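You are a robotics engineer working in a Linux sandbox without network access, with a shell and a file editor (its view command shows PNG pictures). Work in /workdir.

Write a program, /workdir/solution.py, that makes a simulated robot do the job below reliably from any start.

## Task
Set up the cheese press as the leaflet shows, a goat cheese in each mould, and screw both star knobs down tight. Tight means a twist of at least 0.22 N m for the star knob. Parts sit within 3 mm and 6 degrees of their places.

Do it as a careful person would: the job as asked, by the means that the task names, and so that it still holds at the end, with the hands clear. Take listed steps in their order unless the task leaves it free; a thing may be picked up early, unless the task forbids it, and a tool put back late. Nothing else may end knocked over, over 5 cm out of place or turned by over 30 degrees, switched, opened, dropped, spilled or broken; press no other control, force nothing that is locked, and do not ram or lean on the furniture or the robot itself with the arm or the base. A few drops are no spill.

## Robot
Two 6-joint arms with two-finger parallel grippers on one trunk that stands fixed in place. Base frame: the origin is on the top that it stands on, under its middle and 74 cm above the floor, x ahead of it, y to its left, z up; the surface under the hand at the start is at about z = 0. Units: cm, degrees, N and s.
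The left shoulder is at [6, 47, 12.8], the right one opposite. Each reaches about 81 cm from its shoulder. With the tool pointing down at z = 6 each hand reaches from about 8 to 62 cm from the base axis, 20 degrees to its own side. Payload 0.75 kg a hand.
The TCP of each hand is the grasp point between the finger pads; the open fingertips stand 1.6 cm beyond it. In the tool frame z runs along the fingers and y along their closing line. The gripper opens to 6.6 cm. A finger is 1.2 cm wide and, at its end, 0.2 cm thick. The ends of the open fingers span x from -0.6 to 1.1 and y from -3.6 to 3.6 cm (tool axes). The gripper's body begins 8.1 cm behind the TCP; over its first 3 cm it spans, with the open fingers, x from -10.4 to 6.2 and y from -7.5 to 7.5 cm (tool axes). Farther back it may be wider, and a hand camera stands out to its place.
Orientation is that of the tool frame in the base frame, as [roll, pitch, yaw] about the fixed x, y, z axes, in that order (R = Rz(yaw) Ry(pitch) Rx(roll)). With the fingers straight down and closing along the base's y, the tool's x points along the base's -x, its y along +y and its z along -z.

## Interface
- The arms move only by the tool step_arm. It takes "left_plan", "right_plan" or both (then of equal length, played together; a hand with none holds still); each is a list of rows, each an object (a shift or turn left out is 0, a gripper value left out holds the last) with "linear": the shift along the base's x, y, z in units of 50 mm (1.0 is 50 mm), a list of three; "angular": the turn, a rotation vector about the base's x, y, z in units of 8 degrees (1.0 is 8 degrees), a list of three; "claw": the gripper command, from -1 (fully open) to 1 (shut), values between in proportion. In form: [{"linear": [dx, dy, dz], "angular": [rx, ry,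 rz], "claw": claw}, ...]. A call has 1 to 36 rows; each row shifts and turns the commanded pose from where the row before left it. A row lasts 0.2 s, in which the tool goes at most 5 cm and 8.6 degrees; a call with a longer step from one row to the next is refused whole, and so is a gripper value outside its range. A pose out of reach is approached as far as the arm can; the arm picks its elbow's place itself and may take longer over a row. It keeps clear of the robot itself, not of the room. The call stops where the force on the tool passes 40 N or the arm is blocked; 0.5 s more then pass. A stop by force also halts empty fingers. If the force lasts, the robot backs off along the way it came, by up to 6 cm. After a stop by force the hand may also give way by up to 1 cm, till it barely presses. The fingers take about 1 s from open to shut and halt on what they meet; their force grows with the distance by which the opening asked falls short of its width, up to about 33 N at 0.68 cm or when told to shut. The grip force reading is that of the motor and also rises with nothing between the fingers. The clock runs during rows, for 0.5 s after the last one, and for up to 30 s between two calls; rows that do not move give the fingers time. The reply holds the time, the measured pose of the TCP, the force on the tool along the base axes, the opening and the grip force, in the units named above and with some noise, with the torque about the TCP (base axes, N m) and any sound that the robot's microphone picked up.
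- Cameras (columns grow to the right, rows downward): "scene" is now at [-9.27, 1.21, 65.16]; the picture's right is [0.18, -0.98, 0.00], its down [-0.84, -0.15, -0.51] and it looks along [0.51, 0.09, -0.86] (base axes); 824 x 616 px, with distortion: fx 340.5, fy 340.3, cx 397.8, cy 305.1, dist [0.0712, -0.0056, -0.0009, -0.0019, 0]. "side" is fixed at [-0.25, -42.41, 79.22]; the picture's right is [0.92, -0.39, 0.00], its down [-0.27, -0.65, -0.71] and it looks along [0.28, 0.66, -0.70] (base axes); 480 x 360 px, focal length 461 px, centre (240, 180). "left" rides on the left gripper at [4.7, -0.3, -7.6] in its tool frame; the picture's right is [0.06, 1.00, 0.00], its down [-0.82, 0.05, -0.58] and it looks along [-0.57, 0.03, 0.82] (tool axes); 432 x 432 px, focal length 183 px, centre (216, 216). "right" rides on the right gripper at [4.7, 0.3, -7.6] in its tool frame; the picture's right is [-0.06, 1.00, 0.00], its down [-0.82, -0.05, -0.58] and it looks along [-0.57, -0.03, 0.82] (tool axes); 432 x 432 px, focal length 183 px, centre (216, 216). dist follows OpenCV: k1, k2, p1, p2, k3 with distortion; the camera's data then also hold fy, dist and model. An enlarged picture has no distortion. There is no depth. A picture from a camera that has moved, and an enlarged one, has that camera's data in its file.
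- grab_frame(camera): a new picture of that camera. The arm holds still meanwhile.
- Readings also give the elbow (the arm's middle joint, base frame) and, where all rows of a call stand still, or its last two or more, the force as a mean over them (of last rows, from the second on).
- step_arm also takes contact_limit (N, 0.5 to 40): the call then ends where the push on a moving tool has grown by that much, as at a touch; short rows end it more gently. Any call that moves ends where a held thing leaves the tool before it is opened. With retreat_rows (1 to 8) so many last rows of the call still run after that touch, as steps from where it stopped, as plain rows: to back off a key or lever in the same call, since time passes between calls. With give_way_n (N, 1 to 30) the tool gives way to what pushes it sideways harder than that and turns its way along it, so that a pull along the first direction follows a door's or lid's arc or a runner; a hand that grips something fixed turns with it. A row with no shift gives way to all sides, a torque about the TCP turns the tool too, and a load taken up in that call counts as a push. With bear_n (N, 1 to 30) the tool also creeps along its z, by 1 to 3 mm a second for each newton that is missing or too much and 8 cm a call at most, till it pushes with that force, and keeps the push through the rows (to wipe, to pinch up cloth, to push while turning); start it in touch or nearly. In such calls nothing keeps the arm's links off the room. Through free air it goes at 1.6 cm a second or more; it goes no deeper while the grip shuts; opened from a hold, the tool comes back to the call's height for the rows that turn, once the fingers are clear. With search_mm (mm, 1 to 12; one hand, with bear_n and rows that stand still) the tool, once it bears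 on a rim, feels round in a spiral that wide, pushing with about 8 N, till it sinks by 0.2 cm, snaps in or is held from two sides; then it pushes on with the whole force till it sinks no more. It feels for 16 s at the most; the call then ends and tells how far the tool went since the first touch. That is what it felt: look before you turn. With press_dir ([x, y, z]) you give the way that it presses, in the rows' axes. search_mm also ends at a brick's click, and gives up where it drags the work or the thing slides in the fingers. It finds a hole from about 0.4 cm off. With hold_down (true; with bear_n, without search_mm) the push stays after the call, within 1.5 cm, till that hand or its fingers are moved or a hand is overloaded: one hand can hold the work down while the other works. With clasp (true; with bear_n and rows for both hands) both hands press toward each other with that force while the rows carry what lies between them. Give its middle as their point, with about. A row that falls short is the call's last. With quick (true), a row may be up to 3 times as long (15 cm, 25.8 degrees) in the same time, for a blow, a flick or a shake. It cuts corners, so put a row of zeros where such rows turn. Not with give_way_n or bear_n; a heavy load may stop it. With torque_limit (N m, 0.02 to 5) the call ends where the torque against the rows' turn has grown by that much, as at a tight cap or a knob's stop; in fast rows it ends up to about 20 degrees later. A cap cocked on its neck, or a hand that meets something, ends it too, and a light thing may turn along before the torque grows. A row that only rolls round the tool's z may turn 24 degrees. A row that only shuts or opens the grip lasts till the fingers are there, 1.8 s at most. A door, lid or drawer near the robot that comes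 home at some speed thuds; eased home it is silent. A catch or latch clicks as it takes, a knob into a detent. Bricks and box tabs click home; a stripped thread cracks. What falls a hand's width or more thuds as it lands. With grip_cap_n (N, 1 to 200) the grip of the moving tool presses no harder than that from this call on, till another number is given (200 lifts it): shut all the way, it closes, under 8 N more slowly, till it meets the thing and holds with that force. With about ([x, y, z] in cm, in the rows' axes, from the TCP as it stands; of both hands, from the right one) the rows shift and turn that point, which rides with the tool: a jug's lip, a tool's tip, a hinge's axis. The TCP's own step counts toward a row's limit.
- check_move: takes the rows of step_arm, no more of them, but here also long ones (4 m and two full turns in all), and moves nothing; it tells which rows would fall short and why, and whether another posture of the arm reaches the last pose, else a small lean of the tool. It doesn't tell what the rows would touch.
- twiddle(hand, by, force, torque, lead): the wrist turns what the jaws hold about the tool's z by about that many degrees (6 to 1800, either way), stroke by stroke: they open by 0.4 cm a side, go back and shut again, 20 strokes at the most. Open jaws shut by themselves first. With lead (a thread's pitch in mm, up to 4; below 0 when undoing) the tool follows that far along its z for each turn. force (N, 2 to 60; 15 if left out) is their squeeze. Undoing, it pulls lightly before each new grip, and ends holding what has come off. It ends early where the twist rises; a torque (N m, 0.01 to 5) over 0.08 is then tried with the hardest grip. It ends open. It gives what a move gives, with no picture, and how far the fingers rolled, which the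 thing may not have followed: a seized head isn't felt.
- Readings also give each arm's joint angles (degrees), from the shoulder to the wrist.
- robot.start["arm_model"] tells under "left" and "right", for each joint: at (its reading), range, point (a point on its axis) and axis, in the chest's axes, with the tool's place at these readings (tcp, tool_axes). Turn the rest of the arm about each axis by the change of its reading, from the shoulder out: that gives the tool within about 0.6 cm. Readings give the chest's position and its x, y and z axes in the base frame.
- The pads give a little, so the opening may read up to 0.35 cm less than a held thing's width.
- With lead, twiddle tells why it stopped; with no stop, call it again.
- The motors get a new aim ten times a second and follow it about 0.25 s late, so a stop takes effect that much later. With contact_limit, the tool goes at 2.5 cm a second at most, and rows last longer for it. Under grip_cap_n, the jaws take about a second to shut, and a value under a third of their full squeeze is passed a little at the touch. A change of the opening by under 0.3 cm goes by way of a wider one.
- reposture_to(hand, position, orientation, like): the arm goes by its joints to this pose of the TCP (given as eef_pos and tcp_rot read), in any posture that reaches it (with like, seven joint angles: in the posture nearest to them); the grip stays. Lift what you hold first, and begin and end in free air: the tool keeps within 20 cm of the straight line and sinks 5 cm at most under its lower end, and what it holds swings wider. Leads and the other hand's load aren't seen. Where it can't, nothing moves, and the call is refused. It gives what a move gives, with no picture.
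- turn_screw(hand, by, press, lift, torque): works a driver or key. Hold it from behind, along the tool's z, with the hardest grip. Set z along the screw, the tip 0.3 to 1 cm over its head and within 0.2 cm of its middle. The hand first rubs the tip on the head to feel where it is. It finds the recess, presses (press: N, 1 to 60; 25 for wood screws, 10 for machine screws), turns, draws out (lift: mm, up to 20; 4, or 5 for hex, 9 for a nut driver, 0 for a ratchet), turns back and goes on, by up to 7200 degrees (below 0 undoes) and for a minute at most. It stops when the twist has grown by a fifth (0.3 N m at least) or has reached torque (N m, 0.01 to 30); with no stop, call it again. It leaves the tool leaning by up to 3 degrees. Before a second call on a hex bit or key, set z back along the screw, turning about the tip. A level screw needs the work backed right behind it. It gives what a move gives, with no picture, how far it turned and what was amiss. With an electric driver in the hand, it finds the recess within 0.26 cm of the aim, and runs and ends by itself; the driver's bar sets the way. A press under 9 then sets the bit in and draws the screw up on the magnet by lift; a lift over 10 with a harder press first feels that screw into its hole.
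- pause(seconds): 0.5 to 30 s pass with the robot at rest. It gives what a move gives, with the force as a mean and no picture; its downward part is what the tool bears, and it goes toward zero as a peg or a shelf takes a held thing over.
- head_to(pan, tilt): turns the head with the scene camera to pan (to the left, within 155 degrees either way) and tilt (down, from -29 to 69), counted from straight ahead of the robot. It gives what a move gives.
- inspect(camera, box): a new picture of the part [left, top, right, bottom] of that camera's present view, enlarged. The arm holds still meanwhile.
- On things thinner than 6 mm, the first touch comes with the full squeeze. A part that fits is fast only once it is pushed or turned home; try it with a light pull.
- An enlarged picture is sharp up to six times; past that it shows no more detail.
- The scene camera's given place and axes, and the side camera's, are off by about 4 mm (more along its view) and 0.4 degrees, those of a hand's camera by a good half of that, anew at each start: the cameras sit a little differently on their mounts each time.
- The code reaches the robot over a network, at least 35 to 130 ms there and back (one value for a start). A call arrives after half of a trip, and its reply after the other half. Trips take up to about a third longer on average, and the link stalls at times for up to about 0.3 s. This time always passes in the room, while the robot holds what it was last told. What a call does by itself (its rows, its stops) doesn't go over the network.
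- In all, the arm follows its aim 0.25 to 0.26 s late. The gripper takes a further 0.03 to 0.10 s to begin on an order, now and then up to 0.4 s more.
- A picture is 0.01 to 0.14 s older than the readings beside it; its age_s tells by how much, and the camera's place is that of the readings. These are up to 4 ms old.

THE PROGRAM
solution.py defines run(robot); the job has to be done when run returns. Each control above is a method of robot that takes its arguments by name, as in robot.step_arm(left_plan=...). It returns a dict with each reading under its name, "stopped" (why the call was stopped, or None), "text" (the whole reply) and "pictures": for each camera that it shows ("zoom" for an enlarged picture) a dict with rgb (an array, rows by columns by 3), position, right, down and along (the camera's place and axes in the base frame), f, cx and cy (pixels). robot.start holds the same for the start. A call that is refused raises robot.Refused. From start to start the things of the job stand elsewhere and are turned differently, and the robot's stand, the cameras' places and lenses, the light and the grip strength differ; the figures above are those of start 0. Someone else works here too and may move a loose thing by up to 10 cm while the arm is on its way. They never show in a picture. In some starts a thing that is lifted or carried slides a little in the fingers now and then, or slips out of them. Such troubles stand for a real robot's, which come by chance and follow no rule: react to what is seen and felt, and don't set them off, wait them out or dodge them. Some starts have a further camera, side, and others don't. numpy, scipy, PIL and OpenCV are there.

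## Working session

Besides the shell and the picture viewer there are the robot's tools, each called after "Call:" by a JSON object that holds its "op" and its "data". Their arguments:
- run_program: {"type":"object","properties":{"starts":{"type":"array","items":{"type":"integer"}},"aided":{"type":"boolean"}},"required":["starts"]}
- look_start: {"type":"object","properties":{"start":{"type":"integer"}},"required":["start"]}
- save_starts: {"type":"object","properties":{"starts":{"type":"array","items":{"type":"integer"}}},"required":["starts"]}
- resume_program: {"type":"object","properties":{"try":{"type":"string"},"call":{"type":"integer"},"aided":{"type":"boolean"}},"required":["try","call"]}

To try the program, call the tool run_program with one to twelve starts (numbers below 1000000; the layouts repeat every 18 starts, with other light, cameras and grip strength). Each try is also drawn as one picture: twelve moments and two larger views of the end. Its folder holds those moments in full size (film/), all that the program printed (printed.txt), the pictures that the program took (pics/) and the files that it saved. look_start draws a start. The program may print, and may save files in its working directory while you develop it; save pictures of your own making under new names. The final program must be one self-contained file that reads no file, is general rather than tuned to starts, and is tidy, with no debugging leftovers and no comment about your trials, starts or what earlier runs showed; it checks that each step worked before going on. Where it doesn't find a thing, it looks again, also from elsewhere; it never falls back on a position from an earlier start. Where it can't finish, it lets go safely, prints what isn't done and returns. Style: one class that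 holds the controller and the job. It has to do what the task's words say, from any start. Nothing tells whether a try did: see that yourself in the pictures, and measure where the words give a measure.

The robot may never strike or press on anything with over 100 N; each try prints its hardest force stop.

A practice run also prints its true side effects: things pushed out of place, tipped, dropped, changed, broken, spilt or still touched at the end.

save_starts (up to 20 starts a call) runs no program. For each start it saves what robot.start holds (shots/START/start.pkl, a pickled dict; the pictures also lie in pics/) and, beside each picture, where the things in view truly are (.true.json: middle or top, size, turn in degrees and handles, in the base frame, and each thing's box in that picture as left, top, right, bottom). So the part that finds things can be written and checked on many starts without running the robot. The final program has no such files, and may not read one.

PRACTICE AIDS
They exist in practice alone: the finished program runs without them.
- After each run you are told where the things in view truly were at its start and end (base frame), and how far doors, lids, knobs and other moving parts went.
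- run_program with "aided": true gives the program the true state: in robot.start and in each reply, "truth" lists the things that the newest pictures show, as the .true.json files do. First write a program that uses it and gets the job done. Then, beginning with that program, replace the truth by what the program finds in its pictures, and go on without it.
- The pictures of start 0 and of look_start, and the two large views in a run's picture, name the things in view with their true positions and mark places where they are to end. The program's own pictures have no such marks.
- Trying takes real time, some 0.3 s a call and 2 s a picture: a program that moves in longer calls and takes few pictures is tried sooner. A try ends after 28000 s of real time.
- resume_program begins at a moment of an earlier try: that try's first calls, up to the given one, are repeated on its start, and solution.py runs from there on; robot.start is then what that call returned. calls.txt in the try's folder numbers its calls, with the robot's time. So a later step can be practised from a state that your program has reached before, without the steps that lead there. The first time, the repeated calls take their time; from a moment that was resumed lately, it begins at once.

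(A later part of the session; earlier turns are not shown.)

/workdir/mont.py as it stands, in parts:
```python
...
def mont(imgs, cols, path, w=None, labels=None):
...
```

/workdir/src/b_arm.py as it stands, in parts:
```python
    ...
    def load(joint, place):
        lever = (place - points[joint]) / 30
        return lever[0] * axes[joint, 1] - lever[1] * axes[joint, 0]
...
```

```bash
cd /workdir && cat dbg.py mont.py ld.py t12.py solution.py
```

```text
import sys; sys.path.insert(0,'/workdir/src')
import numpy as np, cv2
exec(open("/workdir/src/a_vision.py").read()); exec(open("/workdir/src/a2_find.py").read()); exec(open("/workdir/src/b_arm.py").read())
np.set_printoptions(precision=2,suppress=True,linewidth=170)
NAMES={'press base':'base','drain plate':'plate','cheese mould':'mould','goat cheese':'cheese','follower':'follower','press bar':'bar','spring collar':'collar','spring':'spring','star knob':'knob'}
def truth_parts(things):
    return [new_part(NAMES[t['name']],pose((t['centre'][0],t['centre'][1],t['foot_top_z'][0]),(0,0,t['yaw']))) for t in things]
def overlay(view,parts,others=None,k=1,gamma=0.8):
    im=np.clip((view.rgb/255)**gamma*255,0,255).astype(np.uint8)
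    im[view.free==0]//=2
    if k!=1: im=cv2.resize(im,None,fx=k,fy=k,interpolation=cv2.INTER_CUBIC)
    for p in parts:
        l=outline(view,p,parts if others is None else others)
        if not len(l.P): continue
        off,cl=nearest_edges(view,p.kind,l,2)
        for (u,v),o,c in zip((l.uv+.5)*k-.5,off,cl):
            cv2.circle(im,(int(u*16),int(v*16)),12,(0,255,0) if c>0 and abs(o)<.9 else (255,0,255),-1,cv2.LINE_AA,4)
    return im
import numpy as np, cv2
def mont(imgs, cols, path, w=None, labels=None):
    if w: imgs=[cv2.resize(i,(w,int(i.shape[0]*w/i.shape[1])),interpolation=cv2.INTER_AREA if i.shape[1]>w else cv2.INTER_CUBIC) for i in imgs]
    H=max(i.shape[0] for i in imgs); W=max(i.shape[1] for i in imgs)
    rows=(len(imgs)+cols-1)//cols
    M=np.zeros((H*rows,W*cols,3),np.uint8)
    for k,i in enumerate(imgs):
        i=np.ascontiguousarray(np.clip(i,0,255).astype(np.uint8)).copy()
        if labels is not None: cv2.putText(i,str(labels[k]),(3,14),0,0.5,(255,0,255),1,cv2.LINE_AA)
        M[k//cols*H:k//cols*H+i.shape[0],k%cols*W:k%cols*W+i.shape[1]]=i
    cv2.imwrite(path,M[...,::-1])
import pickle,glob,cv2,numpy as np
def load(run):
    d=pickle.load(open(f'runs/{run}/log.pkl','rb')); fs=sorted(f for f in glob.glob(f'runs/{run}/pics/*.png') if '/000_' not in f)
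    assert len(fs)==len(d['log'])
    for l,f in zip(d['log'],fs): l['pic']['rgb']=np.ascontiguousarray(cv2.imread(f)[...,::-1])
    return d['log'],d['start']
from dbg import *
from ld import load
from mont import mont
import json,time,pickle
W=dict(base=1,plate=1,bar=1,board=1,mould=3,cheese=3,follower=3,spring=2,knob=2,collar=4)
ims=[];OUT={}
for s in (3,4,8,9,13,17):
    L,st=load(f'005_start{s}')
    Tr=truth_parts(json.load(open(f'shots/{s}/pics/000_scene.true.json'))['things'])
    V=[new_view(l['pic']) for l in L if l['tag'] in('l','r')]
    t=time.time(); P=find_parts(V,W,[],.45); fit(V,[(p,on_table(p.kind,.5)) for p in P],P,camera=[0,0,.6,.4,.4,0],reaches=(7,5,4,3,2)); P=find_parts(V,W,[]); fit(V,[(p,on_table(p.kind,.5)) for p in P],P,camera=[0,0,.3,.2,.2,0],reaches=(3,2)); t=time.time()-t
    print(s,round(t,1),len(P),' '.join('%s:%.2f'%(p.kind[:3],p.score) for p in P))
    print('   miss',[(q.kind,round(d,1)) for q in Tr for d in [min([norm(p.T[:2,3]-q.T[:2,3]) for p in P if p.kind==q.kind]+[99])] if d>1.2])
    if s in (8,17): ims+=[overlay(v,P) for v in V]
    OUT[s]=P; OUT[s,'T']=V[0].T
pickle.dump(OUT,open('t12.pkl','wb'))
mont(ims,2,'pics/a.png')
"""Sets up the cheese press: plate, moulds, cheeses, followers, bar, collars, springs, collars and knobs.

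The parts are found by fitting their outlines to the pictures. The same fits tell where each hand truly is
and how a part lies in the fingers. Lengths are in cm, angles in degrees; a pose is a 4 x 4 matrix.
"""
from types import SimpleNamespace as Record

import cv2
import numpy as np
from scipy.spatial.transform import Rotation

# ---------------------------------------------------------------- poses


def pose(place=(0, 0, 0), turn=(0, 0, 0)):
    """The pose with this origin and rotation vector."""
    T = np.eye(4)
    T[:3, :3] = cv2.Rodrigues(np.radians(np.array(turn, float)))[0]
    T[:3, 3] = place
    return T


def inv(T):
    return np.linalg.inv(T)


def put(T, points):
    return np.asarray(points, float) @ T[:3, :3].T + T[:3, 3]


def shifted(T, step):
    return pose(step) @ T


def moved(T, step, about=None):
    """T after a shift step[:3] and a turn step[3:] about its own origin or a given point."""
    about = T[:3, 3] if about is None else about
    return pose(about + step[:3], step[3:]) @ pose(-about) @ T


def gap(A, B):
    """The shift and turn that take A to B."""
    return np.r_[B[:3, 3] - A[:3, 3], Rotation.from_matrix(B[:3, :3] @ A[:3, :3].T).as_rotvec(degrees=True)]


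def norm(v):
    return float(np.linalg.norm(v))


def yaw_of(T):
    return float(np.degrees(np.arctan2(T[1, 0], T[0, 0])))


def tilt_of(T):
    return float(np.degrees(np.arccos(np.clip(T[2, 2], -1, 1))))


def wrap(angle, period=360):
    return (angle + period / 2) % period - period / 2


# ---------------------------------------------------------------- the shapes of the parts


def prism(rim, z0, z1, bevel, **more):
    """An upright solid with this outline. Its edges are drawn a little inside where they are rounded."""
    along = np.roll(rim, -1, 0) - np.roll(rim, 1, 0)
    along /= np.linalg.norm(along, axis=1, keepdims=True)
    fields = dict(bore=0, sign=1, lines=True, feet=True, creases=True, solid=True, weight=1.0)
    return Record(rim=rim, out=along[:, ::-1] * [1, -1], z0=z0, z1=z1, inset=0.29 * bevel, **{**fields, **more})


def disc(r, z0, z1, x=0.0, bevel=0.0, lobe=0.0, **more):
    a = np.linspace(0, 2 * np.pi, 72 if lobe else int(np.clip(24 * r, 24, 56)), endpoint=False)
    radius = r + lobe * np.cos(6 * a)
    rim = np.c_[x + radius * np.cos(a), radius * np.sin(a)]
    return prism(rim, z0, z1, bevel, **{'x': x, 'r': r, 'half': None, 'lines': not lobe, **more})


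def block(hx, hy, z0, z1, x=0.0, bevel=0.0, **more):
    u = np.linspace(-1, 1, max(5, int(2.2 * hx)) + 2)[1:-1] * hx
    v = np.linspace(-1, 1, max(5, int(3.0 * hy)) + 2)[1:-1] * hy
    sides = [np.c_[u, 0 * u - hy], np.c_[0 * v + hx, v], np.c_[-u, 0 * u + hy], np.c_[0 * v - hx, -v]]
    solid = prism(np.vstack(sides) + [x, 0], z0, z1, bevel, x=x, r=None, half=(hx, hy), lines=False, **more)
    solid.out = np.vstack([np.tile(n, (len(s), 1)) for s, n in zip(sides, [(0, -1), (1, 0), (0, 1), (-1, 0)])])
    return solid


def ring(r, z, x=0.0, **more):
    """The rim of a hole or a face: an edge without a solid."""
    return disc(r, z, z, x, solid=False, lines=False, feet=False, **{'sign': 0, **more})


def flat(corners, z):
    """A chain of edges at the height z, drawn with its solid on the left."""
    sides = [np.linspace(a, b, int(3 * norm(np.subtract(b, a))) + 9)[1:-1] for a, b in zip(corners, corners[1:])]
    chain = prism(np.vstack(sides), z, z, 0, x=0, r=None, solid=False, lines=False, feet=False)
    chain.out = np.vstack([np.tile((s[1] - s[0])[::-1] * [1, -1] / norm(s[1] - s[0]), (len(s), 1)) for s in sides])
    return chain


BASE_TOP, ROD_X, ROD_TOP, POCKET_X, OPEN = 2.35, 13.5, 18.6, 6.6, 6.6
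SHAPES = {
    'base': [block(16, 5.5, 0, BASE_TOP, bevel=0.28, creases=False)]
    + [disc(0.385, 3.0, 16.2, s * ROD_X, sign=0, feet=False, creases=False, weight=0.3) for s in (-1, 1)]
    + [disc(0.385, 16.2, ROD_TOP - 0.1, s * ROD_X, sign=0, feet=False, creases=False) for s in (-1, 1)],
    'plate': [block(11, 3.1, 0, 1.08)] + [ring(2.66, 1.08, k * POCKET_X) for k in (-1, 0, 1)]
    + [block(0.25, 1.4, 1.0, 3.0, s * 10.75, bevel=0.1, feet=False, weight=0.0) for s in (-1, 1)],
    'mould': [disc(2.6, 0, 5.6, bore=2.4, sign=0, bevel=0.05, creases=False), ring(2.37, 5.6, sign=1)],
    'cheese': [disc(2.15, 0, 3.8, bevel=0.2, sign=0)],
    'follower': [disc(2.25, 0, 0.75, bevel=0.15, creases=False), disc(0.85, 0.75, 4, bevel=0.1, feet=False)],
    'bar': [block(15.5, 1.7, 0, 1.56)] + [ring(0.46, 1.56, s * ROD_X) for s in (-1, 1)],
    'collar': [disc(1.39, 0, 0.75, bevel=0.05, creases=False), ring(0.45, 0.75)],
    'spring': [disc(0.88, 0, 3.5, bevel=0.15, creases=False), ring(0.58, 3.4)],
    'knob': [disc(1.75, 1.35, 2.22, lobe=0.19, bevel=0.1, creases=False), disc(0.8, 0, 1.3, weight=0.0)],
    'board': [block(12.5, 4.3, 0, 1.2, bevel=0.3, creases=False)],
    'fingers': [flat([(1.25, 0.35), (0.85, 1.55), (-0.2, 1.55), (-0.9, -3.1)], s * OPEN / 2) for s in (-1, 1)],
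}
# The mix of log red, green and blue in which a part stands out, and the contrast that makes a clear edge.
TINTS = {
    'base': ((1, -0.6, -0.4), 0.10), 'bar': ((1, -0.6, -0.4), 0.10), 'plate': ((-1, 0.8, 0.2), 0.25),
    'mould': ((-0.3, -0.4, -0.3), 0.12), 'cheese': ((1, 0.3, -1), 0.2), 'follower': ((0.4, 0.6, -1), 0.3),
    'collar': ((-0.4, -0.4, -0.2), 0.2), 'knob': ((-0.4, -0.4, -0.2), 0.2), 'spring': ((1, -1, 0), 0.3),
    'board': ((-1, 0, 1), 0.3), 'fingers': ((-0.4, -0.4, -0.2), 0.3),
}
SYMMETRY = {'base': 180, 'plate': 180, 'bar': 180, 'board': 180, 'knob': 60}


def new_part(kind, T):
    return Record(kind=kind, T=T, state='loose', score=0.0)


def height(kind):
    return max(s.z1 for s in SHAPES[kind])


def edges_of(part, eye):
    """Points on the edges that face the eye: place, tangent, outward direction, sign and weight of each."""
    eye = put(inv(part.T), eye)
    rows = []

    def add(points, tangent, out, sign, weight, keep):
        n = len(points)
        rows.append(np.c_[points, np.broadcast_to(tangent, (n, 3)), np.broadcast_to(out, (n, 3)),
                          np.broadcast_to(sign, n), np.broadcast_to(weight, n)][keep])

    for s in SHAPES[part.kind]:
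        if not s.weight:
            continue
        n = len(s.rim)
        facing = ((eye[:2] - s.rim) * s.out).sum(1) > 0
        tangent = np.c_[-s.out[:, 1], s.out[:, 0], np.zeros(n)]
        for z, up in ((s.z1, 1), (s.z0, -1))[:1 + s.feet]:
            face = (eye[2] - z) * up > 0
            points = np.c_[s.rim - s.inset * s.out, np.full(n, z - up * s.inset)]
            if not s.solid:
                add(points, tangent, np.c_[s.out, np.zeros(n)], s.sign, s.weight, np.full(n, face or not s.r))
                continue
            out = np.c_[s.out, np.full(n, up)]
            add(points, tangent, out, s.sign, s.weight, facing != face)
            add(points, tangent, out, 0, 0.4 * s.weight, facing & face & s.creases)
        way = eye[:2] - (s.x, 0)
        if s.lines and norm(way) > 1.05 * s.r:
            z = np.linspace(s.z0, s.z1, int(np.clip(5 * (s.z1 - s.z0), 3, 14)) + 2)[1:-1]
            for side in (-1, 1):
                a = np.arctan2(way[1], way[0]) + side * np.arccos(s.r / norm(way))
                out = np.array([np.cos(a), np.sin(a), 0])
                add(np.outer(z, (0, 0, 1)) + s.r * out + (s.x, 0, 0), (0, 0, 1), out, s.sign, s.weight, z == z)
    E = np.vstack(rows)
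    R = part.T[:3, :3]
    return np.c_[put(part.T, E[:, :3]), E[:, 3:6] @ R.T, E[:, 6:9] @ R.T, E[:, 9:]]


def hides(part, points, eye, margin):
    """Which of the points the part, grown by the margin, hides from the eye."""
    back = inv(part.T)
    P = put(back, points)
    D = put(back, eye) - P
    D[np.abs(D) < 1e-6] = 1e-6
    hidden = np.zeros(len(P), bool)
    for s in SHAPES[part.kind]:
        if not s.solid:
            continue
        Q = P - (s.x, 0, 0)
        slack = margin - s.inset
        spans = [(2, s.z0 - min(slack, 0), s.z1 + min(slack, 0))]
        if s.half:
            spans += [(k, -s.half[k] - slack, s.half[k] + slack) for k in (0, 1)]
        t0, t1 = np.zeros(len(P)), np.ones(len(P))
        for k, low, high in spans:
            a, b = (low - Q[:, k]) / D[:, k], (high - Q[:, k]) / D[:, k]
            t0, t1 = np.maximum(t0, np.minimum(a, b)), np.minimum(t1, np.maximum(a, b))
        hit = t0 < t1
        if s.r:
            def off(t):
                return np.hypot(Q[:, 0] + t * D[:, 0], Q[:, 1] + t * D[:, 1])
            nearest = -(Q[:, :2] * D[:, :2]).sum(1) / (D[:, :2] ** 2).sum(1)
            hit &= (off(np.clip(nearest, t0, t1)) < s.r + slack) & (np.maximum(off(t0), off(t1)) > s.bore - slack)
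        hidden |= hit
    return hidden


# ---------------------------------------------------------------- pictures


def new_view(picture):
    """A picture with its camera; the pose's axes are the picture's right, its down and the line of sight."""
    u, _, vt = np.linalg.svd(np.array([picture['right'], picture['down'], picture['along']], float).T)
    T = pose(picture['position'])
    T[:3, :3] = u @ vt
    rgb = cv2.GaussianBlur(np.asarray(picture['rgb'], np.float32), (0, 0), 0.8)
    return Record(T=T, f=picture['f'], centre=np.array([picture['cx'], picture['cy']]) - 0.5, rgb=rgb,
                  log=np.log(rgb + 12), free=np.ones(rgb.shape[:2], np.uint8))


def project(view, points):
    q = (np.asarray(points, float) - view.T[:3, 3]) @ view.T[:3, :3]
    return q[..., :2] / np.maximum(q[..., 2:], 0.1) * view.f + view.centre


def on_level(view, pixels, z):
    """Where the lines of sight of these pixels meet the height z."""
    pixels = np.asarray(pixels, float)
    rays = np.concatenate([(pixels - view.centre) / view.f, np.ones(pixels.shape[:-1] + (1,))], -1) @ view.T[:3, :3].T
    return view.T[:3, 3] + rays * ((z - view.T[2, 3]) / np.minimum(rays[..., 2:], -1e-3))


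def sample(image, pixels):
    """The image's values at a two-dimensional array of places."""
    pixels = np.clip(pixels, -9, 9999).astype(np.float32)
    return cv2.remap(image, pixels[..., 0], pixels[..., 1], cv2.INTER_LINEAR, borderMode=cv2.BORDER_REPLICATE)


def in_view(view, pixels, border=3):
    h, w = view.free.shape
    u, v = np.rint(np.clip(pixels, -9, 9999)).astype(int).T
    inside = (u >= border) & (u < w - border) & (v >= border) & (v < h - border)
    return (inside & (view.free[np.clip(v, 0, h - 1), np.clip(u, 0, w - 1)] > 0)).T


def outline(view, part, others=()):
    """The edge points of a part that the view shows, with their pixels and outward normals in the picture."""
    eye = view.T[:3, 3]
    E = edges_of(part, eye)
    E = E[in_view(view, project(view, E[:, :3])) & ((E[:, :3] - eye) @ view.T[:3, 2] > 1)]
    for other in others:
        if len(E):
            E = E[~hides(other, E[:, :3], eye, -0.04 if other is part else 0.12)]
    P = E[:, :3]
    uv = project(view, P)
    along = project(view, P + 0.01 * E[:, 3:6]) - uv
    n = along[:, ::-1] * [1, -1] / (np.linalg.norm(along, axis=1, keepdims=True) + 1e-9)
    n *= np.where(((project(view, P + 0.01 * E[:, 6:9]) - uv) * n).sum(1) < 0, -1, 1)[:, None]
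    return Record(P=P, uv=uv, n=n, sign=E[:, 9], weight=E[:, 10])


def contrast(view, kind, line, at, width):
    """How clear an edge there is at each of the places tried for each point of the outline: up to 1."""
    mix, clear = TINTS[kind]
    step = sample(view.log, at - width * line.n[:, None]) - sample(view.log, at + width * line.n[:, None])
    signed = np.clip(step @ np.float32(mix) / clear, -0.5, 1)
    step = np.abs(step)
    any_way = np.minimum(np.maximum(np.maximum(step[..., 0], step[..., 1]), step[..., 2]) / 0.16, 1) * 1.3 - 0.3
    return np.where(line.sign[:, None] > 0, signed, any_way) * in_view(view, at, 0)


def search(view, parts, others, reach, about, budget=500):
    """The common motion of the parts, within reach in each of six ways, that lays them best on the view's edges.

    It gives the motion as a pose, and the match of the outlines there.
    """
    lines = [(p.kind, outline(view, p, others)) for p in parts]
    stride = 1 + sum(len(line.P) for _, line in lines) // 300
    lines = [(kind, Record(**{k: v[::stride] for k, v in vars(line).items()})) for kind, line in lines if len(line.P) > 3]
    motion, reach = np.eye(4), np.array(reach, float)
    if not lines:
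        return motion, 0.0
    ways = np.flatnonzero(reach)
    reach = reach[ways]
    while True:
        flows = []
        for _, line in lines:
            line.uv = project(view, put(motion, line.P))
            flows.append(np.stack([project(view, put(moved(motion, 0.01 * np.eye(6)[k], about), line.P)) - line.uv
                                   for k in ways], 1) * 100)
        pace = np.sqrt(np.median((np.vstack(flows) ** 2).sum(2), 0)) + 1e-6
        width = 1.3
        while np.prod(2 * np.ceil(reach * pace / width) + 1) > budget:
            width *= 1.15
        axes = [np.linspace(-r, r, 2 * int(np.ceil(r * p / width)) + 1) for r, p in zip(reach, pace)]
        steps = np.stack(np.meshgrid(*axes), -1).reshape(-1, len(ways))
        total = sum(line.weight @ contrast(view, kind, line, line.uv[:, None] + steps @ flow, max(1.5, 0.8 * width))
                    for (kind, line), flow in zip(lines, flows)) / max(sum(line.weight.sum() for _, line in lines), 12)
        step = np.zeros(6)
        step[ways] = steps[(total - 0.02 * ((steps / reach) ** 2).sum(1)).argmax()]
        motion = moved(motion, step, about)
        if width < 1.6:
            return motion, float(total.max())
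        reach = np.minimum(0.7 * reach, 1.4 * width / pace)


def nearest_edges(view, kind, line, reach):
    """For each point of the outline, how far along its normal the picture's edge lies, and how clear it is."""
    s = np.arange(-reach - 1.5, reach + 1.6, 0.5)
    at = line.uv[:, None] + s[:, None] * line.n[:, None]
    side = (line.n[:, ::-1] * [1, -1])[:, None]
    profile = (sample(view.rgb, at - side) + sample(view.rgb, at) + sample(view.rgb, at + side)) / 3
    slope = np.linalg.norm(profile[:, 3:-1] - profile[:, 1:-3], axis=2)
    log = np.log(profile + 12)
    step = log[:, :-6] - log[:, 6:]
    mix, clear = TINTS[kind]
    clarity = np.where(line.sign[:, None] > 0, step @ np.float32(mix) / clear, np.abs(step).max(2) / 0.12)
    a, b, c = slope[:, :-2], slope[:, 1:-1], slope[:, 2:]
    merit = (b >= a) & (b >= c) & (clarity > 0.3)
    merit = merit * np.sqrt(b * np.clip(clarity, 0, 1.5)) * np.exp(-0.7 * (s[3:-3] / reach) ** 2)
    pick = np.arange(len(merit)), merit.argmax(1)
    a, b, c = a[pick], b[pick], c[pick]
    offset = s[3:-3][pick[1]] + np.clip(0.25 * (a - c) / np.minimum(a - 2 * b + c, -1e-3), -0.5, 0.5)
    return offset, np.clip(clarity[pick], 0, 1) * (merit[pick] > 0)


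def fit(views, parts, others=(), camera=None, reaches=(4, 2.5, 2)):
    """Moves parts, and the views' common camera, till the outlines lie on the pictures' edges.

    parts holds (part, spread) pairs; a spread gives the six standard deviations of its pose, as camera does.
    Each part gets a score: the share of its outline that was found.
    """
    spreads = np.concatenate([np.zeros(6) if camera is None else camera] + [s for _, s in parts]).astype(float)
    free = spreads > 0
    total = np.zeros(len(spreads))
    for reach in reaches:
        A, residuals, sigmas, weights, owners, shown = [], [], [], [], [], []
        for view in views:
            eye, R = view.T[:3, 3], view.T[:3, :3]
            for k, (part, _) in enumerate(parts):
                line = outline(view, part, others)
                if not len(line.P):
                    continue
                offset, clarity = nearest_edges(view, part.kind, line, reach)
                q = (line.P - eye) @ R
                scale = view.f / q[:, 2]
                g = np.c_[line.n, -(line.n * q[:, :2]).sum(1) / q[:, 2]] * scale[:, None] @ R.T
                rows = np.zeros((len(g), len(spreads)))
                rows[:, :6] = -np.c_[g, np.radians(np.cross(line.P - eye, g))]
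                rows[:, 6 * k + 6:6 * k + 12] = np.c_[g, np.radians(np.cross(line.P - part.T[:3, 3], g))]
                A.append(rows[:, free])
                residuals.append(offset)
                sigmas.append(np.hypot(0.35, 0.012 * scale))
                weights.append(line.weight * clarity)
                shown.append(line.weight)
                owners.append(np.full(len(g), k))
        for part, _ in parts:
            part.score = part.shown = 0.0
        if not A:
            return
        A, (r, sigma, weight, owner, shown) = np.vstack(A), map(np.concatenate, (residuals, sigmas, weights, owners, shown))
        x = np.zeros(free.sum())
        for softness in np.linspace(reach / 2, 0, 6) if free.any() else ():
            w = weight / (1 + ((r - A @ x) / (1.3 * sigma + softness)) ** 2) ** 2 / (2 * sigma) ** 2
            x = np.linalg.solve((A.T * w) @ A + np.diag(spreads[free] ** -2.0),
                                A.T @ (w * r) - total[free] / spreads[free] ** 2)
        step = np.zeros(len(spreads))
        step[free] = x
        total += step
        for view in views:
            view.T = moved(view.T, step[:6])
        found = np.minimum(2 * weight, shown) * (np.abs(r - A @ x) < 0.3 + 1.5 * sigma)
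        for k, (part, _) in enumerate(parts):
            part.T = moved(part.T, step[6 * k + 6:6 * k + 12])
            part.shown = float(shown[owner == k].sum())
            part.score = float(found[owner == k].sum() / max(part.shown, 12))


def on_table(kind, spread):
    """The spread of a part that stands on a level surface."""
    return np.array([spread, spread, 0, 0, 0, (kind in SYMMETRY) * spread * (30 if kind == 'knob' else 5)])


def settle_on(view, part, others, reach, turn=0.0):
    """Slides and turns a standing part to where the view shows it; gives the match of its outline."""
    turn = 30 if part.kind == 'knob' else turn * (part.kind in SYMMETRY)
    motion, match = search(view, [part], others, (reach, reach, 0, 0, 0, turn), part.T[:3, 3], 1500 if turn else 500)
    part.T = motion @ part.T
    return match


# ---------------------------------------------------------------- the arms

JOINTS = (0, 1, 3, 4, 5, 6)
# Cross-sections of a finger in the tool frame: z, least and greatest x, thickness.
FINGER = np.array([(1.6, -0.55, 0.6, 0.22), (-1.0, -1.0, 1.6, 1.1), (-3.4, -1.5, 2.6, 2.0), (-5.5, -2.3, 2.6, 3.2),
                   (-8.1, -2.3, 2.6, 3.2)])
TIP = 1.6
# How far an arm may differ from its readings: joint zeros, sag of three joints, the arm's place and lean,
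# and the place and aim of the camera on its mount.
ARM_SPREAD = np.r_[[2.0, 2.0, 2.5, 3.5, 3.5, 3.5], [0.7, 1.5, 0.7], [0.5, 0.5, 0.4, 0.3, 0.3], [0.2] * 3, [0.25] * 3]


def new_arm(model, chest):
    axes = np.array([model['axis'][j] for j in JOINTS], float)
    tool = pose(model['tcp'])
    tool[:3, :3] = Rotation.from_matrix(np.array(model['tool_axes']).T).as_matrix()
    return Record(axes=axes / np.linalg.norm(axes, axis=1, keepdims=True), chest=pose(chest), tool=tool,
                  points=np.array([model['point'][j] for j in JOINTS], float),
                  at=np.array([model['at'][j] for j in JOINTS], float),
                  limits=np.array([model['range'][j] for j in JOINTS], float),
                  errors=np.zeros(len(ARM_SPREAD)), doubt=np.diag(ARM_SPREAD ** 2), local=np.eye(4))


def chain(arm, q):
    """The tool's pose at these joint angles, and each joint's axis and place."""
    T, axes, points = arm.chest, [], []
    for axis, point, angle in zip(arm.axes, arm.points, q - arm.at):
        axes.append(T[:3, :3] @ axis)
        points.append(put(T, point))
        step = pose(turn=axis * angle)
        step[:3, 3] = point - step[:3, :3] @ point
        T = T @ step
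    return T @ arm.tool, np.array(axes), np.array(points)


def jacobian(T, axes, points):
    return np.c_[np.radians(np.cross(axes, T[:3, 3] - points)), axes].T


def true_pose(arm, q, errors=None):
    """Where the tool truly is when the joints read q."""
    e = arm.errors if errors is None else errors
    T, axes, points = chain(arm, q)

    def load(joint, place):
        return np.cross(place - points[joint], (0, 0, -1)) @ axes[joint] / 30
    sag = [0, e[6] * (load(1, points[2]) + load(1, points[4])), e[7] * load(2, points[4]), 0, e[8] * load(4, T[:3, 3]), 0]
    return moved(chain(arm, q + e[:6] + sag)[0], np.r_[e[9:14], 0], points[0])


def joints_for(arm, goal, q, forward=None):
    """The joint readings, near q, that bring the tool to the goal; None where it is out of reach."""
    q = np.array(q, float)
    for _ in range(25):
        T, axes, points = chain(arm, q)
        miss = gap(T if forward is None else forward(q), goal)
        if norm(miss[:3]) < 0.002 and norm(miss[3:]) < 0.01:
            return q
        J = jacobian(T, axes, points)
        step = np.linalg.solve(J.T @ J + 1e-5 * np.eye(6), J.T @ miss)
        q = np.clip(q + step * min(1, 30 / np.abs(step).max()), arm.limits[:, 0] + 3, arm.limits[:, 1] - 3)
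    return None


def true_mount(arm, errors=None):
    e = arm.errors if errors is None else errors
    return moved(arm.mount, e[14:])


def learn(arm, measure, seen, noise):
    """Updates the arm's errors so that the pose which measure(errors) gives comes near the one seen."""
    for _ in range(2):
        prior = arm.errors if not _ else prior
        expected = measure(arm.errors)
        H = np.stack([gap(expected, measure(arm.errors + 0.01 * e)) * 100 for e in np.eye(len(prior))], 1)
        gain = arm.doubt @ H.T @ np.linalg.inv(H @ arm.doubt @ H.T + np.diag(np.square(noise)))
        arm.errors = prior + gain @ (gap(expected, seen) + H @ (arm.errors - prior))
    arm.doubt = arm.doubt - gain @ H @ arm.doubt


def finger_corners(opening, side):
    return np.array([(x, side * (opening / 2 + y), z) for z, x0, x1, t in FINGER for x in (x0, x1) for y in (0, t)])


def mask_fingers(view, tool, opening):
    """Marks what the fingers cover in a hand camera's picture."""
    for side in (-1, 1):
        corners = put(tool, finger_corners(opening, side)[:-4])
        hull = cv2.convexHull(np.clip(project(view, corners), -9000, 9000).astype(np.int32))
        cv2.fillConvexPoly(view.free, hull, 0)
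        cv2.polylines(view.free, [hull], True, 0, int(3 + view.f / 60))

import pickle
def run(robot):
    S=robot.start; log=[]
    arms={h:new_arm(S['arm_model'][h],S['chest position']) for h in ('left','right')}
    st={'r':S}
    def tool(h):
        r=st['r']; T=pose(r[h+'_eef_pos']); T[:3,:3]=Rotation.from_euler('xyz',r[h+'_tcp_rot'],degrees=True).as_matrix(); return T
    def down(p,yaw): return pose(p,(0,0,yaw))@pose(turn=(0,180,0))
    def row(A,B):
        g=gap(A,B); return {'linear':(g[:3]/5).tolist(),'angular':(g[3:]/8).tolist()}
    def go(h,T):
        g=gap(tool(h),T); n=int(max(1,np.ceil(norm(g[:3])/3.5),np.ceil(norm(g[3:])/8)))
        st['r']=robot.step_arm(**{h+'_plan':[{'linear':(g[:3]/5/n).tolist(),'angular':(g[3:]/8/n).tolist()}]*n})
    def q(h): return np.array(st['r'][h+'_joint angles'])[list(JOINTS)]
    go('right',down([32,-40,28],0)); go('left',down([30,49,28],0))
    rng=np.random.default_rng(0)
    def qq(h): return joints_for(arms[h],tool(h),q(h))
    for goals in ({'left':down([22,20,24],-60),'right':down([22,-14,24],60)},{'left':down([38,18,12],-40),'right':down([36,-22,8],20)},{'left':down([26,42,14],-40),'right':down([24,-36,12],0)}):
        C={}
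        for h in arms:
            go(h,shifted(tool(h),(0,0,24-tool(h)[2,3]))); go(h,shifted(goals[h],(0,0,24-goals[h][2,3]))); go(h,goals[h])
            st['r']=robot.reposture_to(hand=h,position=goals[h][:3,3].tolist(),orientation=Rotation.from_matrix(goals[h][:3,:3]).as_euler('xyz',degrees=True).tolist(),like=st['r'][h+'_joint angles'])
            C[h]=joints_for(arms[h],goals[h],q(h))
        C0={h:C[h].copy() for h in C}; d=np.zeros(6); way=np.ones(6)
        for k in range(60):
            way=np.where(np.abs(d)>1.3,-np.sign(d),np.where(rng.random(6)<.1,-way,way))
            d=d+way*rng.random(6)*np.array([.2,.5,.4,.3,.3,.3])
            plans={}
            for h in arms:
                n=C0[h]+d; plans[h+'_plan']=[row(chain(arms[h],C[h])[0],chain(arms[h],n)[0])]; C[h]=n
            st['r']=robot.step_arm(**plans)
            log.append({h:dict(c=C[h].copy(),q=qq(h),qr=q(h),J=jacobian(*chain(arms[h],q(h))),W=st['r'][h+'_contact_force']+st['r'][h+'_torque']) for h in arms})
    pickle.dump(log,open('log.pkl','wb'))
    print('\n'*1500)
```

View /workdir/start0/pics/000_scene.png

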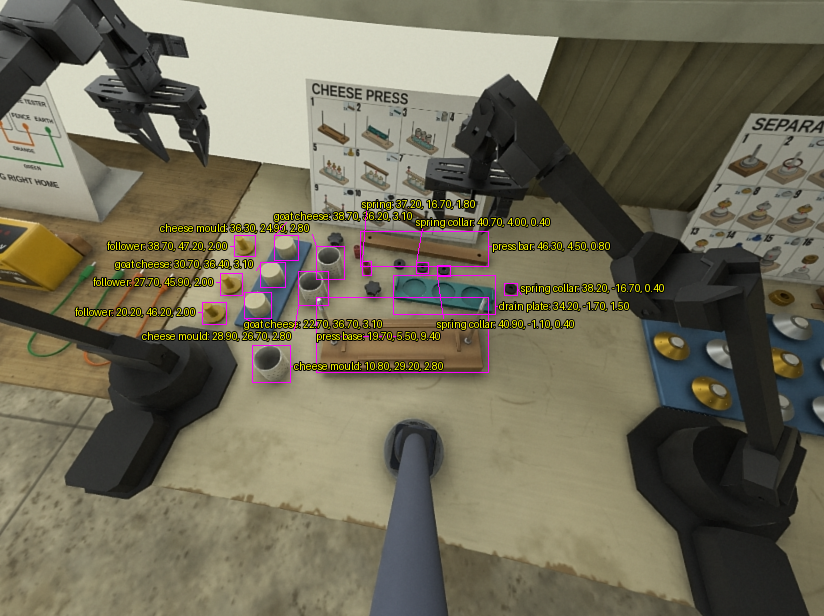

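```bash
cd /workdir && cat t14.py t17.py t16.py | head -200; ls shots/0 shots/0/pics; python3 -c "
import json;d=json.load(open('shots/0/pics/000_scene.true.json'));print(json.dumps(d)[:1500])"
```

```text
from dbg import *
import dbg
from ld import load
import pickle,time
O=pickle.load(open('t3.pkl','rb'))
F=pickle.load(open('t12.pkl','rb')); TH8,D8=pickle.load(open('t8.pkl','rb'))
TH=dict(bx=16,by=5.5,bh=2.0,bb=.25,rx=13.5,rt=18.6,rr=.4,ph=1.0,pr=2.67,px=6.6,phx=11,phy=3.1,mr=2.6,mi=2.4,mh=5.6,cr=2.15,ch=3.8,fr=2.2,fh=.8,fs=.85,ft=4,
 hx=13.5,hr=.49,barx=15.5,bary=1.7,barh=1.6,cor=1.4,coi=.465,coh=.8,sr=.9,sh=3.6,si=.58)
TH.update(TH8); TH.update(kr=1.75,k0=1.45,k1=2.6,kl=.22,ks=.2,ox=12.4,oy=4.25,oh=1.2)
def shapes(t):
    t=Record(**t); S=dbg.SHAPES
    S['base']=[block(t.bx,t.by,0,t.bh,bevel=t.bb,creases=False)]+[disc(t.rr,2.7,16.2,s*t.rx,sign=0,feet=False,creases=False,weight=.3) for s in(-1,1)]+[disc(t.rr,16.2,t.rt,s*t.rx,sign=0,feet=False,creases=False) for s in(-1,1)]
    S['plate']=[block(t.phx,t.phy,0,t.ph)]+[ring(t.pr,t.ph,k*t.px) for k in(-1,0,1)]+[block(0.25,1.4,1.0,3.0,s*10.75,bevel=0.1,feet=False,weight=0.0) for s in(-1,1)]
    S['mould']=[disc(t.mr,0,t.mh,bore=2.4,sign=0,bevel=.05,creases=False),ring(t.mi,t.mh,sign=1)]
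    S['cheese']=[disc(t.cr,0,t.ch,bevel=.2,sign=0)]
    S['follower']=[disc(t.fr,0,t.fh,bevel=.15,creases=False),disc(t.fs,.8,t.ft,bevel=.1,feet=False)]
    S['bar']=[block(t.barx,t.bary,0,t.barh)]+[ring(t.hr,t.barh,s*t.hx) for s in(-1,1)]
    S['collar']=[disc(t.cor,0,t.coh,bevel=.05,creases=False),ring(t.coi,t.coh)]
    S['spring']=[disc(t.sr,0,t.sh,bevel=.15,creases=False),ring(t.si,t.sh-.1)]
    dbg.SHARP=t.ks; S['knob']=[disc(t.kr,t.k0,t.k1,lobe=t.kl,bevel=.1,creases=False),disc(.8,0,1.3,weight=0.)]; S['board']=[block(t.ox,t.oy,0,t.oh,bevel=.3,creases=False)]
    return dict(S)
OWN=dict(knob='kr k0 k1 kl ks',board='ox oy oh',base='bx by bh bb rx rt rr',plate='ph pr px phx phy',mould='mr mi mh',cheese='cr ch',follower='fr fh fs ft',bar='hx hr barx bary barh',collar='cor coi coh',spring='sr sh si')
names=list(TH); T0=dict(TH); prior=np.array([.01 if n in('bx','phx','barx','mh') else .15 for n in names])
D={}
for s in O:
    L,st=load(f'005_start{s}'); V=[]
    base=O[s]['scene']@inv(new_view([l['pic'] for l in L if l['tag']=='l'][0]).T)
    for l in L:
        if l['tag'] in('l','r'):
            v=new_view(l['pic']); v.T=base@v.T; V.append(v)
        if l['tag'] in('b','z'):
            v=new_view(l['pic']); v.T=[o['T'] for o in O[s]['obs'] if o['n']==l['n']][0]; mask_fingers(v,v.T@inv(true_mount(O[s][l['cam']])),6.6); V.append(v)
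    for v in V: v.rgb=v.rgb.astype(np.float32)
    D[s]=V
    for v,T in zip(V,D8[s][0]): v.T=T
    O[s]['parts']=D8[s][1]; have=O[s]['parts']
    have+=find_parts(V[:2],dict(knob=2,spring=1,collar=1),have)+find_parts(V[:2],dict(board=1),[])
for it,reach in enumerate((5,4,3,2.5,2,2)):
    S0=shapes(TH); SD={n:shapes({**TH,n:TH[n]+1e-4}) for n in names}
    H=np.diag(prior**-2.); b=-(np.array([TH[n]-T0[n] for n in names]))/prior**2; keep={}; tot=[]
    for s in O:
        P=O[s]['parts']; V=D[s]; n=6*len(V)+3*len(P); N=n+len(names)
        A=np.zeros((N,N)); B=np.zeros(N)
        for i,v in enumerate(V):
            eye,R=v.T[:3,3],v.T[:3,:3]
            for k,p in enumerate(P):
                dbg.SHAPES.update(S0); line=outline(v,p,P)
                if len(line.P)<4: continue
                off,cl=nearest_edges(v,p.kind,line,reach)
                q=(line.P-eye)@R; sc=v.f/q[:,2]
                g=np.c_[line.n,-(line.n*q[:,:2]).sum(1)/q[:,2]]*sc[:,None]@R.T
                E0=edges_of(p,eye)[:,:3]; idx=np.abs(E0[None]-line.P[:,None]).sum(2).argmin(1)
                cols=list(range(6*i,6*i+6))+list(range(6*len(V)+3*k,6*len(V)+3*k+3))
                J=[-np.c_[g,np.radians(np.cross(line.P-eye,g))],g[:,:2],np.radians(np.cross(line.P-p.T[:3,3],g))[:,2:]*(p.kind in SYMMETRY)]
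                ok=True
                for m in OWN[p.kind].split():
                    dbg.SHAPES.update(SD[m]); E1=edges_of(p,eye)[:,:3]
                    if E1.shape!=E0.shape: J.append(np.zeros((len(g),1)))
                    else: J.append((np.clip((E1-E0)[idx]*1e4,-2,2)*g).sum(1)[:,None])
                    cols.append(n+names.index(m))
                J=np.hstack(J); sg=np.hypot(.35,.012*sc); w=line.weight*cl/(1+(off/(1.3*sg+(reach-2)/2))**2)**2/(2*sg)**2
                A[np.ix_(cols,cols)]+=(J.T*w)@J; B[cols]+=J.T@(w*off); tot.append((p.kind,np.average(np.abs(off)<.3+1.5*sg,weights=line.weight)))
        A[:n,:n]+=np.eye(n)*1.0
        Ai=np.linalg.inv(A[:n,:n]); H+=A[n:,n:]-A[n:,:n]@Ai@A[:n,n:]; b+=B[n:]-A[n:,:n]@Ai@B[:n]; keep[s]=(Ai,A[:n,n:],B[:n])
    dt=np.linalg.solve(H,b)
    for m,d in zip(names,dt): TH[m]+=d
    for s in O:
        Ai,C,B=keep[s]; x=Ai@(B-C@dt); V=D[s]
        for i,v in enumerate(V): v.T=moved(v.T,x[6*i:6*i+6])
        for k,p in enumerate(O[s]['parts']):
            d=x[6*len(V)+3*k:][:3]; p.T=moved(p.T,np.r_[d[:2],0,0,0,d[2]])
    print(it,{k:round(np.mean([t for kk,t in tot if kk==k]),2) for k in OWN})
print({k:round(v,3) for k,v in TH.items()})
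pickle.dump((TH,{s:([v.T for v in D[s]],O[s]['parts']) for s in O}),open('t14.pkl','wb'))
from mont import mont
shapes(TH)
mont([overlay(D[s][i],O[s]['parts'],k=2) for s in(13,3) for i in (4,5)],2,'pics/a.png')
from dbg import *
from ld import load
from mont import mont
import pickle
O=pickle.load(open('t3.pkl','rb')); s=8
L,st=load(f'005_start{s}'); M=O[s]['scene']@inv(new_view([l['pic'] for l in L if l['tag']=='l'][0]).T)
BOX=[(-3.3,3.3,-7.5,7.5,-11,-8.1),(3.3,6.2,-1.3,1.3,-11,-6.8),(-10.4,-3.3,-3,3,-15,-9.5),(-3,3,-3,3,-20,-11)]
ims=[]
for l in L:
    if l['tag']!='hand': continue
    v=new_view(l['pic']); v.T=M@v.T
    h='right' if l['read']['right_eef_pos'][1]>-30 else 'left'; arm=O[s][h]
    T=true_pose(arm,np.array(l['read'][h+'_joint angles'])[list(JOINTS)])@true_mount(arm)@inv(arm.mount)
    im=((l['pic']['rgb']/255)**.55*255).astype(np.uint8)
    for b in BOX:
        c=np.array([(x,y,z) for x in b[:2] for y in b[2:4] for z in b[4:]]); uv=project(v,put(T,c)).astype(int)
        for i in range(8):
            for k in(1,2,4):
                if not i&k: cv2.line(im,tuple(uv[i].tolist()),tuple(uv[i|k].tolist()),(0,255,0),1)
    for sd in(-1,1):
        for u in project(v,put(T,finger_corners(6.6,sd))): cv2.circle(im,tuple(u.astype(int).tolist()),2,(255,0,0),-1)
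    ims.append(im)
mont(ims,2,'pics/a.png')
from dbg import *
from ld import load
from mont import mont
import pickle
F=pickle.load(open('t12.pkl','rb')); ims=[]
for s in (3,8,9,17):
    L,st=load(f'005_start{s}')
    V=[new_view(l['pic']) for l in L if l['tag'] in('l','r')]; M=F[s,'T']@inv(V[0].T)
    for v in V: v.T=M@v.T
    P=F[s]
    for kind,n in (('board',1),('knob',4),('collar',7)):
        ims.append(np.dstack([likeness(V,kind,0)[::-1,::-1]*255]*3))
        around=[p for p in P if list(LOOKS).index(p.kind)<list(LOOKS).index(kind)]
        for part,c in candidates(V,kind,0,n):
            T0=part.T; ov=[o.kind for o in around if overlaps(part,o)]
            v=max(V,key=lambda view: len(outline(view, part).P)); m=settle_on(v,part,around+[part],.9,4); fit(V,[(part,on_table(kind,.3))],around+[part],reaches=(4,2.5))
            if kind!='collar' or s==17: print(s,kind,T0[:2,3],round(float(c),2),ov,gap(T0,part.T)[[0,1,5]],round(m,2),round(part.score,2))
mont(ims,3,'pics/a.png')
shots/0:
pics
start.pkl

shots/0/pics:
000_left.json
000_left.png
000_left.true.json
000_right.json
000_right.png
000_right.true.json
000_scene.json
000_scene.png
000_scene.true.json
000_side.json
000_side.png
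000_side.true.json
{"time_s": 0.0, "things": [{"name": "press base", "centre": [19.7, 5.5, 9.4], "size": [32.0, 11.0, 18.7], "yaw": -80.0, "tilt": 0, "foot_top_z": [0.0, 18.7], "box": [316, 297, 488, 372]}, {"name": "drain plate", "centre": [34.2, -1.7, 1.5], "size": [22.0, 6.2, 3.0], "yaw": -90.0, "tilt": 0, "foot_top_z": [0.0, 3.0], "box": [393, 275, 495, 314]}, {"name": "cheese mould", "centre": [10.8, 29.2, 2.8], "size": [5.2, 5.2, 5.6], "yaw": -74.0, "tilt": 0, "foot_top_z": [0.0, 5.6], "box": [252, 345, 290, 382]}, {"name": "goat cheese", "centre": [22.7, 36.7, 3.1], "size": [4.3, 4.3, 3.8], "yaw": -92.0, "tilt": 0, "foot_top_z": [1.2, 5.0], "box": [244, 292, 271, 318]}, {"name": "follower", "centre": [20.2, 46.2, 2.0], "size": [4.4, 4.4, 4.0], "yaw": -99.0, "tilt": 0, "foot_top_z": [0.0, 4.0], "box": [202, 302, 226, 324]}, {"name": "cheese mould", "centre": [28.9, 26.7, 2.8], "size": [5.2, 5.2, 5.6], "yaw": -84.0, "tilt": 0, "foot_top_z": [0.0, 5.6], "box": [298, 271, 328, 305]}, {"name": "goat cheese", "centre": [30.7, 36.4, 3.1], "size": [4.3, 4.3, 3.8], "yaw": -92.0, "tilt": 0, "foot_top_z": [1.2, 5.0], "box": [260, 262, 285, 287]}, {"name": "follower", "centre": [27.7, 45.9, 2.0], "size": [4.4, 4.4, 4.0], "yaw": -78.0, "tilt": 0, "foot_top_z": [0.0, 4.0], "box": [220, 273, 242, 295]}, {"name": "cheese mould", "centre": [36.3, 24.9, 2.8], "size": [5.2, 5.2, 5.6], "yaw": -91.0, "tilt": 0, "foot_top_z": [0.0, 5.6], "box": [316, 246, 344, 279]}, {"name": "goat cheese", "centre": [38.7, 3
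```

```bash
cd /workdir && cat > t18.py <<'E'
from dbg import *
from ld import load
from mont import mont
L,st=load('005_start13')
print([(l['tag'],l['cam']) for l in L])
ims=[l['pic']['rgb'] for l in L if l['tag'] in('a','a2','b','z','step')][:12]
mont(ims,4,'pics/a.png',w=400)
print(st['arm_model']['left'])
print(st.keys())
E
python3 t18.py; ls runs/002_start2/pics runs/003_start2/pics
```

```text
[('full', 'scene'), ('wide', 'scene'), ('l', 'scene'), ('r', 'scene'), ('a', 'left'), ('b', 'left'), ('a', 'left'), ('b', 'left'), ('a', 'left'), ('b', 'left'), ('a', 'left'), ('b', 'left'), ('a', 'left'), ('a2', 'left'), ('b', 'left'), ('a', 'left'), ('b', 'left'), ('a', 'left'), ('a2', 'left'), ('b', 'left'), ('hand', 'scene'), ('step', 'left'), ('step', 'left'), ('step', 'left'), ('step', 'left'), ('step', 'left'), ('step', 'left'), ('step', 'left'), ('step', 'left'), ('step', 'left'), ('z', 'left'), ('a', 'left'), ('b', 'left'), ('hand', 'scene'), ('hand', 'scene'), ('a', 'right'), ('b', 'right'), ('a', 'right'), ('a2', 'right'), ('b', 'right'), ('a', 'right'), ('a2', 'right'), ('b', 'right'), ('hand', 'scene'), ('step', 'right'), ('step', 'right'), ('step', 'right'), ('step', 'right'), ('step', 'right'), ('step', 'right'), ('step', 'right'), ('step', 'right'), ('step', 'right'), ('z', 'right'), ('a', 'right'), ('b', 'right'), ('a', 'right'), ('b', 'right')]
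{'at': [9.26, -19.12, 0.0, 105.04, -0.13, 94.72, 9.16], 'range': [[-175.0, 175.0], [-104.0, 70.0], [0.0, 0.0], [2.0, 178.0], [-175.0, 175.0], [-105.0, 126.0], [-175.0, 175.0]], 'point': [[6.0, 47.0, -4.8], [6.0, 47.0, 0.0], [6.0, 47.0, 0.0], [1.86, 47.68, 30.3], [21.54, 44.46, 31.72], [31.39, 42.86, 32.44], [31.28, 42.9, 21.96]], 'axis': [[0.0, 0.0, -1.0], [0.161, 0.987, 0.0], [0.0, 0.0, 0.0], [0.161, 0.987, 0.0], [-0.9845, 0.1606, -0.0712], [0.1608, 0.987, 0.0022], [0.0106, -0.004, 0.9999]], 'slides': [False, False, False, False, False, False, False], 'tcp': [31.18, 42.94, 12.46], 'tool_axes': [[-1.0, 0.0008, 0.0098], [0.0009, 1.0, 0.004], [-0.0098, 0.004, -0.9999]]}
dict_keys(['stopped', 'text', 'clock', 'left_eef_pos', 'left_tcp_rot', 'left_contact_force', 'left_torque', 'left_opening', 'left_finger_force', 'left_joint angles', 'left_elbow', 'right_eef_pos', 'right_tcp_rot', 'right_contact_force', 'right_torque', 'right_opening', 'right_finger_force', 'right_joint angles', 'right_elbow', 'chest position', 'chest axes', 'head pan, tilt', 'arm_model'])
runs/002_start2/pics:
000_left.json
000_left.png
000_right.json
000_right.png
000_scene.json
000_scene.png
000_side.json
000_side.png
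001_zoom.json
001_zoom.png
002_zoom.json
002_zoom.png
003_zoom.json
003_zoom.png
004_zoom.json
004_zoom.png
005_zoom.json
005_zoom.png
006_zoom.json
006_zoom.png
007_zoom.json
007_zoom.png
008_zoom.json
008_zoom.png
009_zoom.json
009_zoom.png
010_zoom.json
010_zoom.png
011_zoom.json
011_zoom.png
012_zoom.json
012_zoom.png

runs/003_start2/pics:
000_left.json
000_left.png
000_right.json
000_right.png
000_scene.json
000_scene.png
000_side.json
000_side.png
057_left.json
057_left.png
058_zoom.json
058_zoom.png
059_zoom.json
059_zoom.png
060_zoom.json
060_zoom.png
061_zoom.json
061_zoom.png
```

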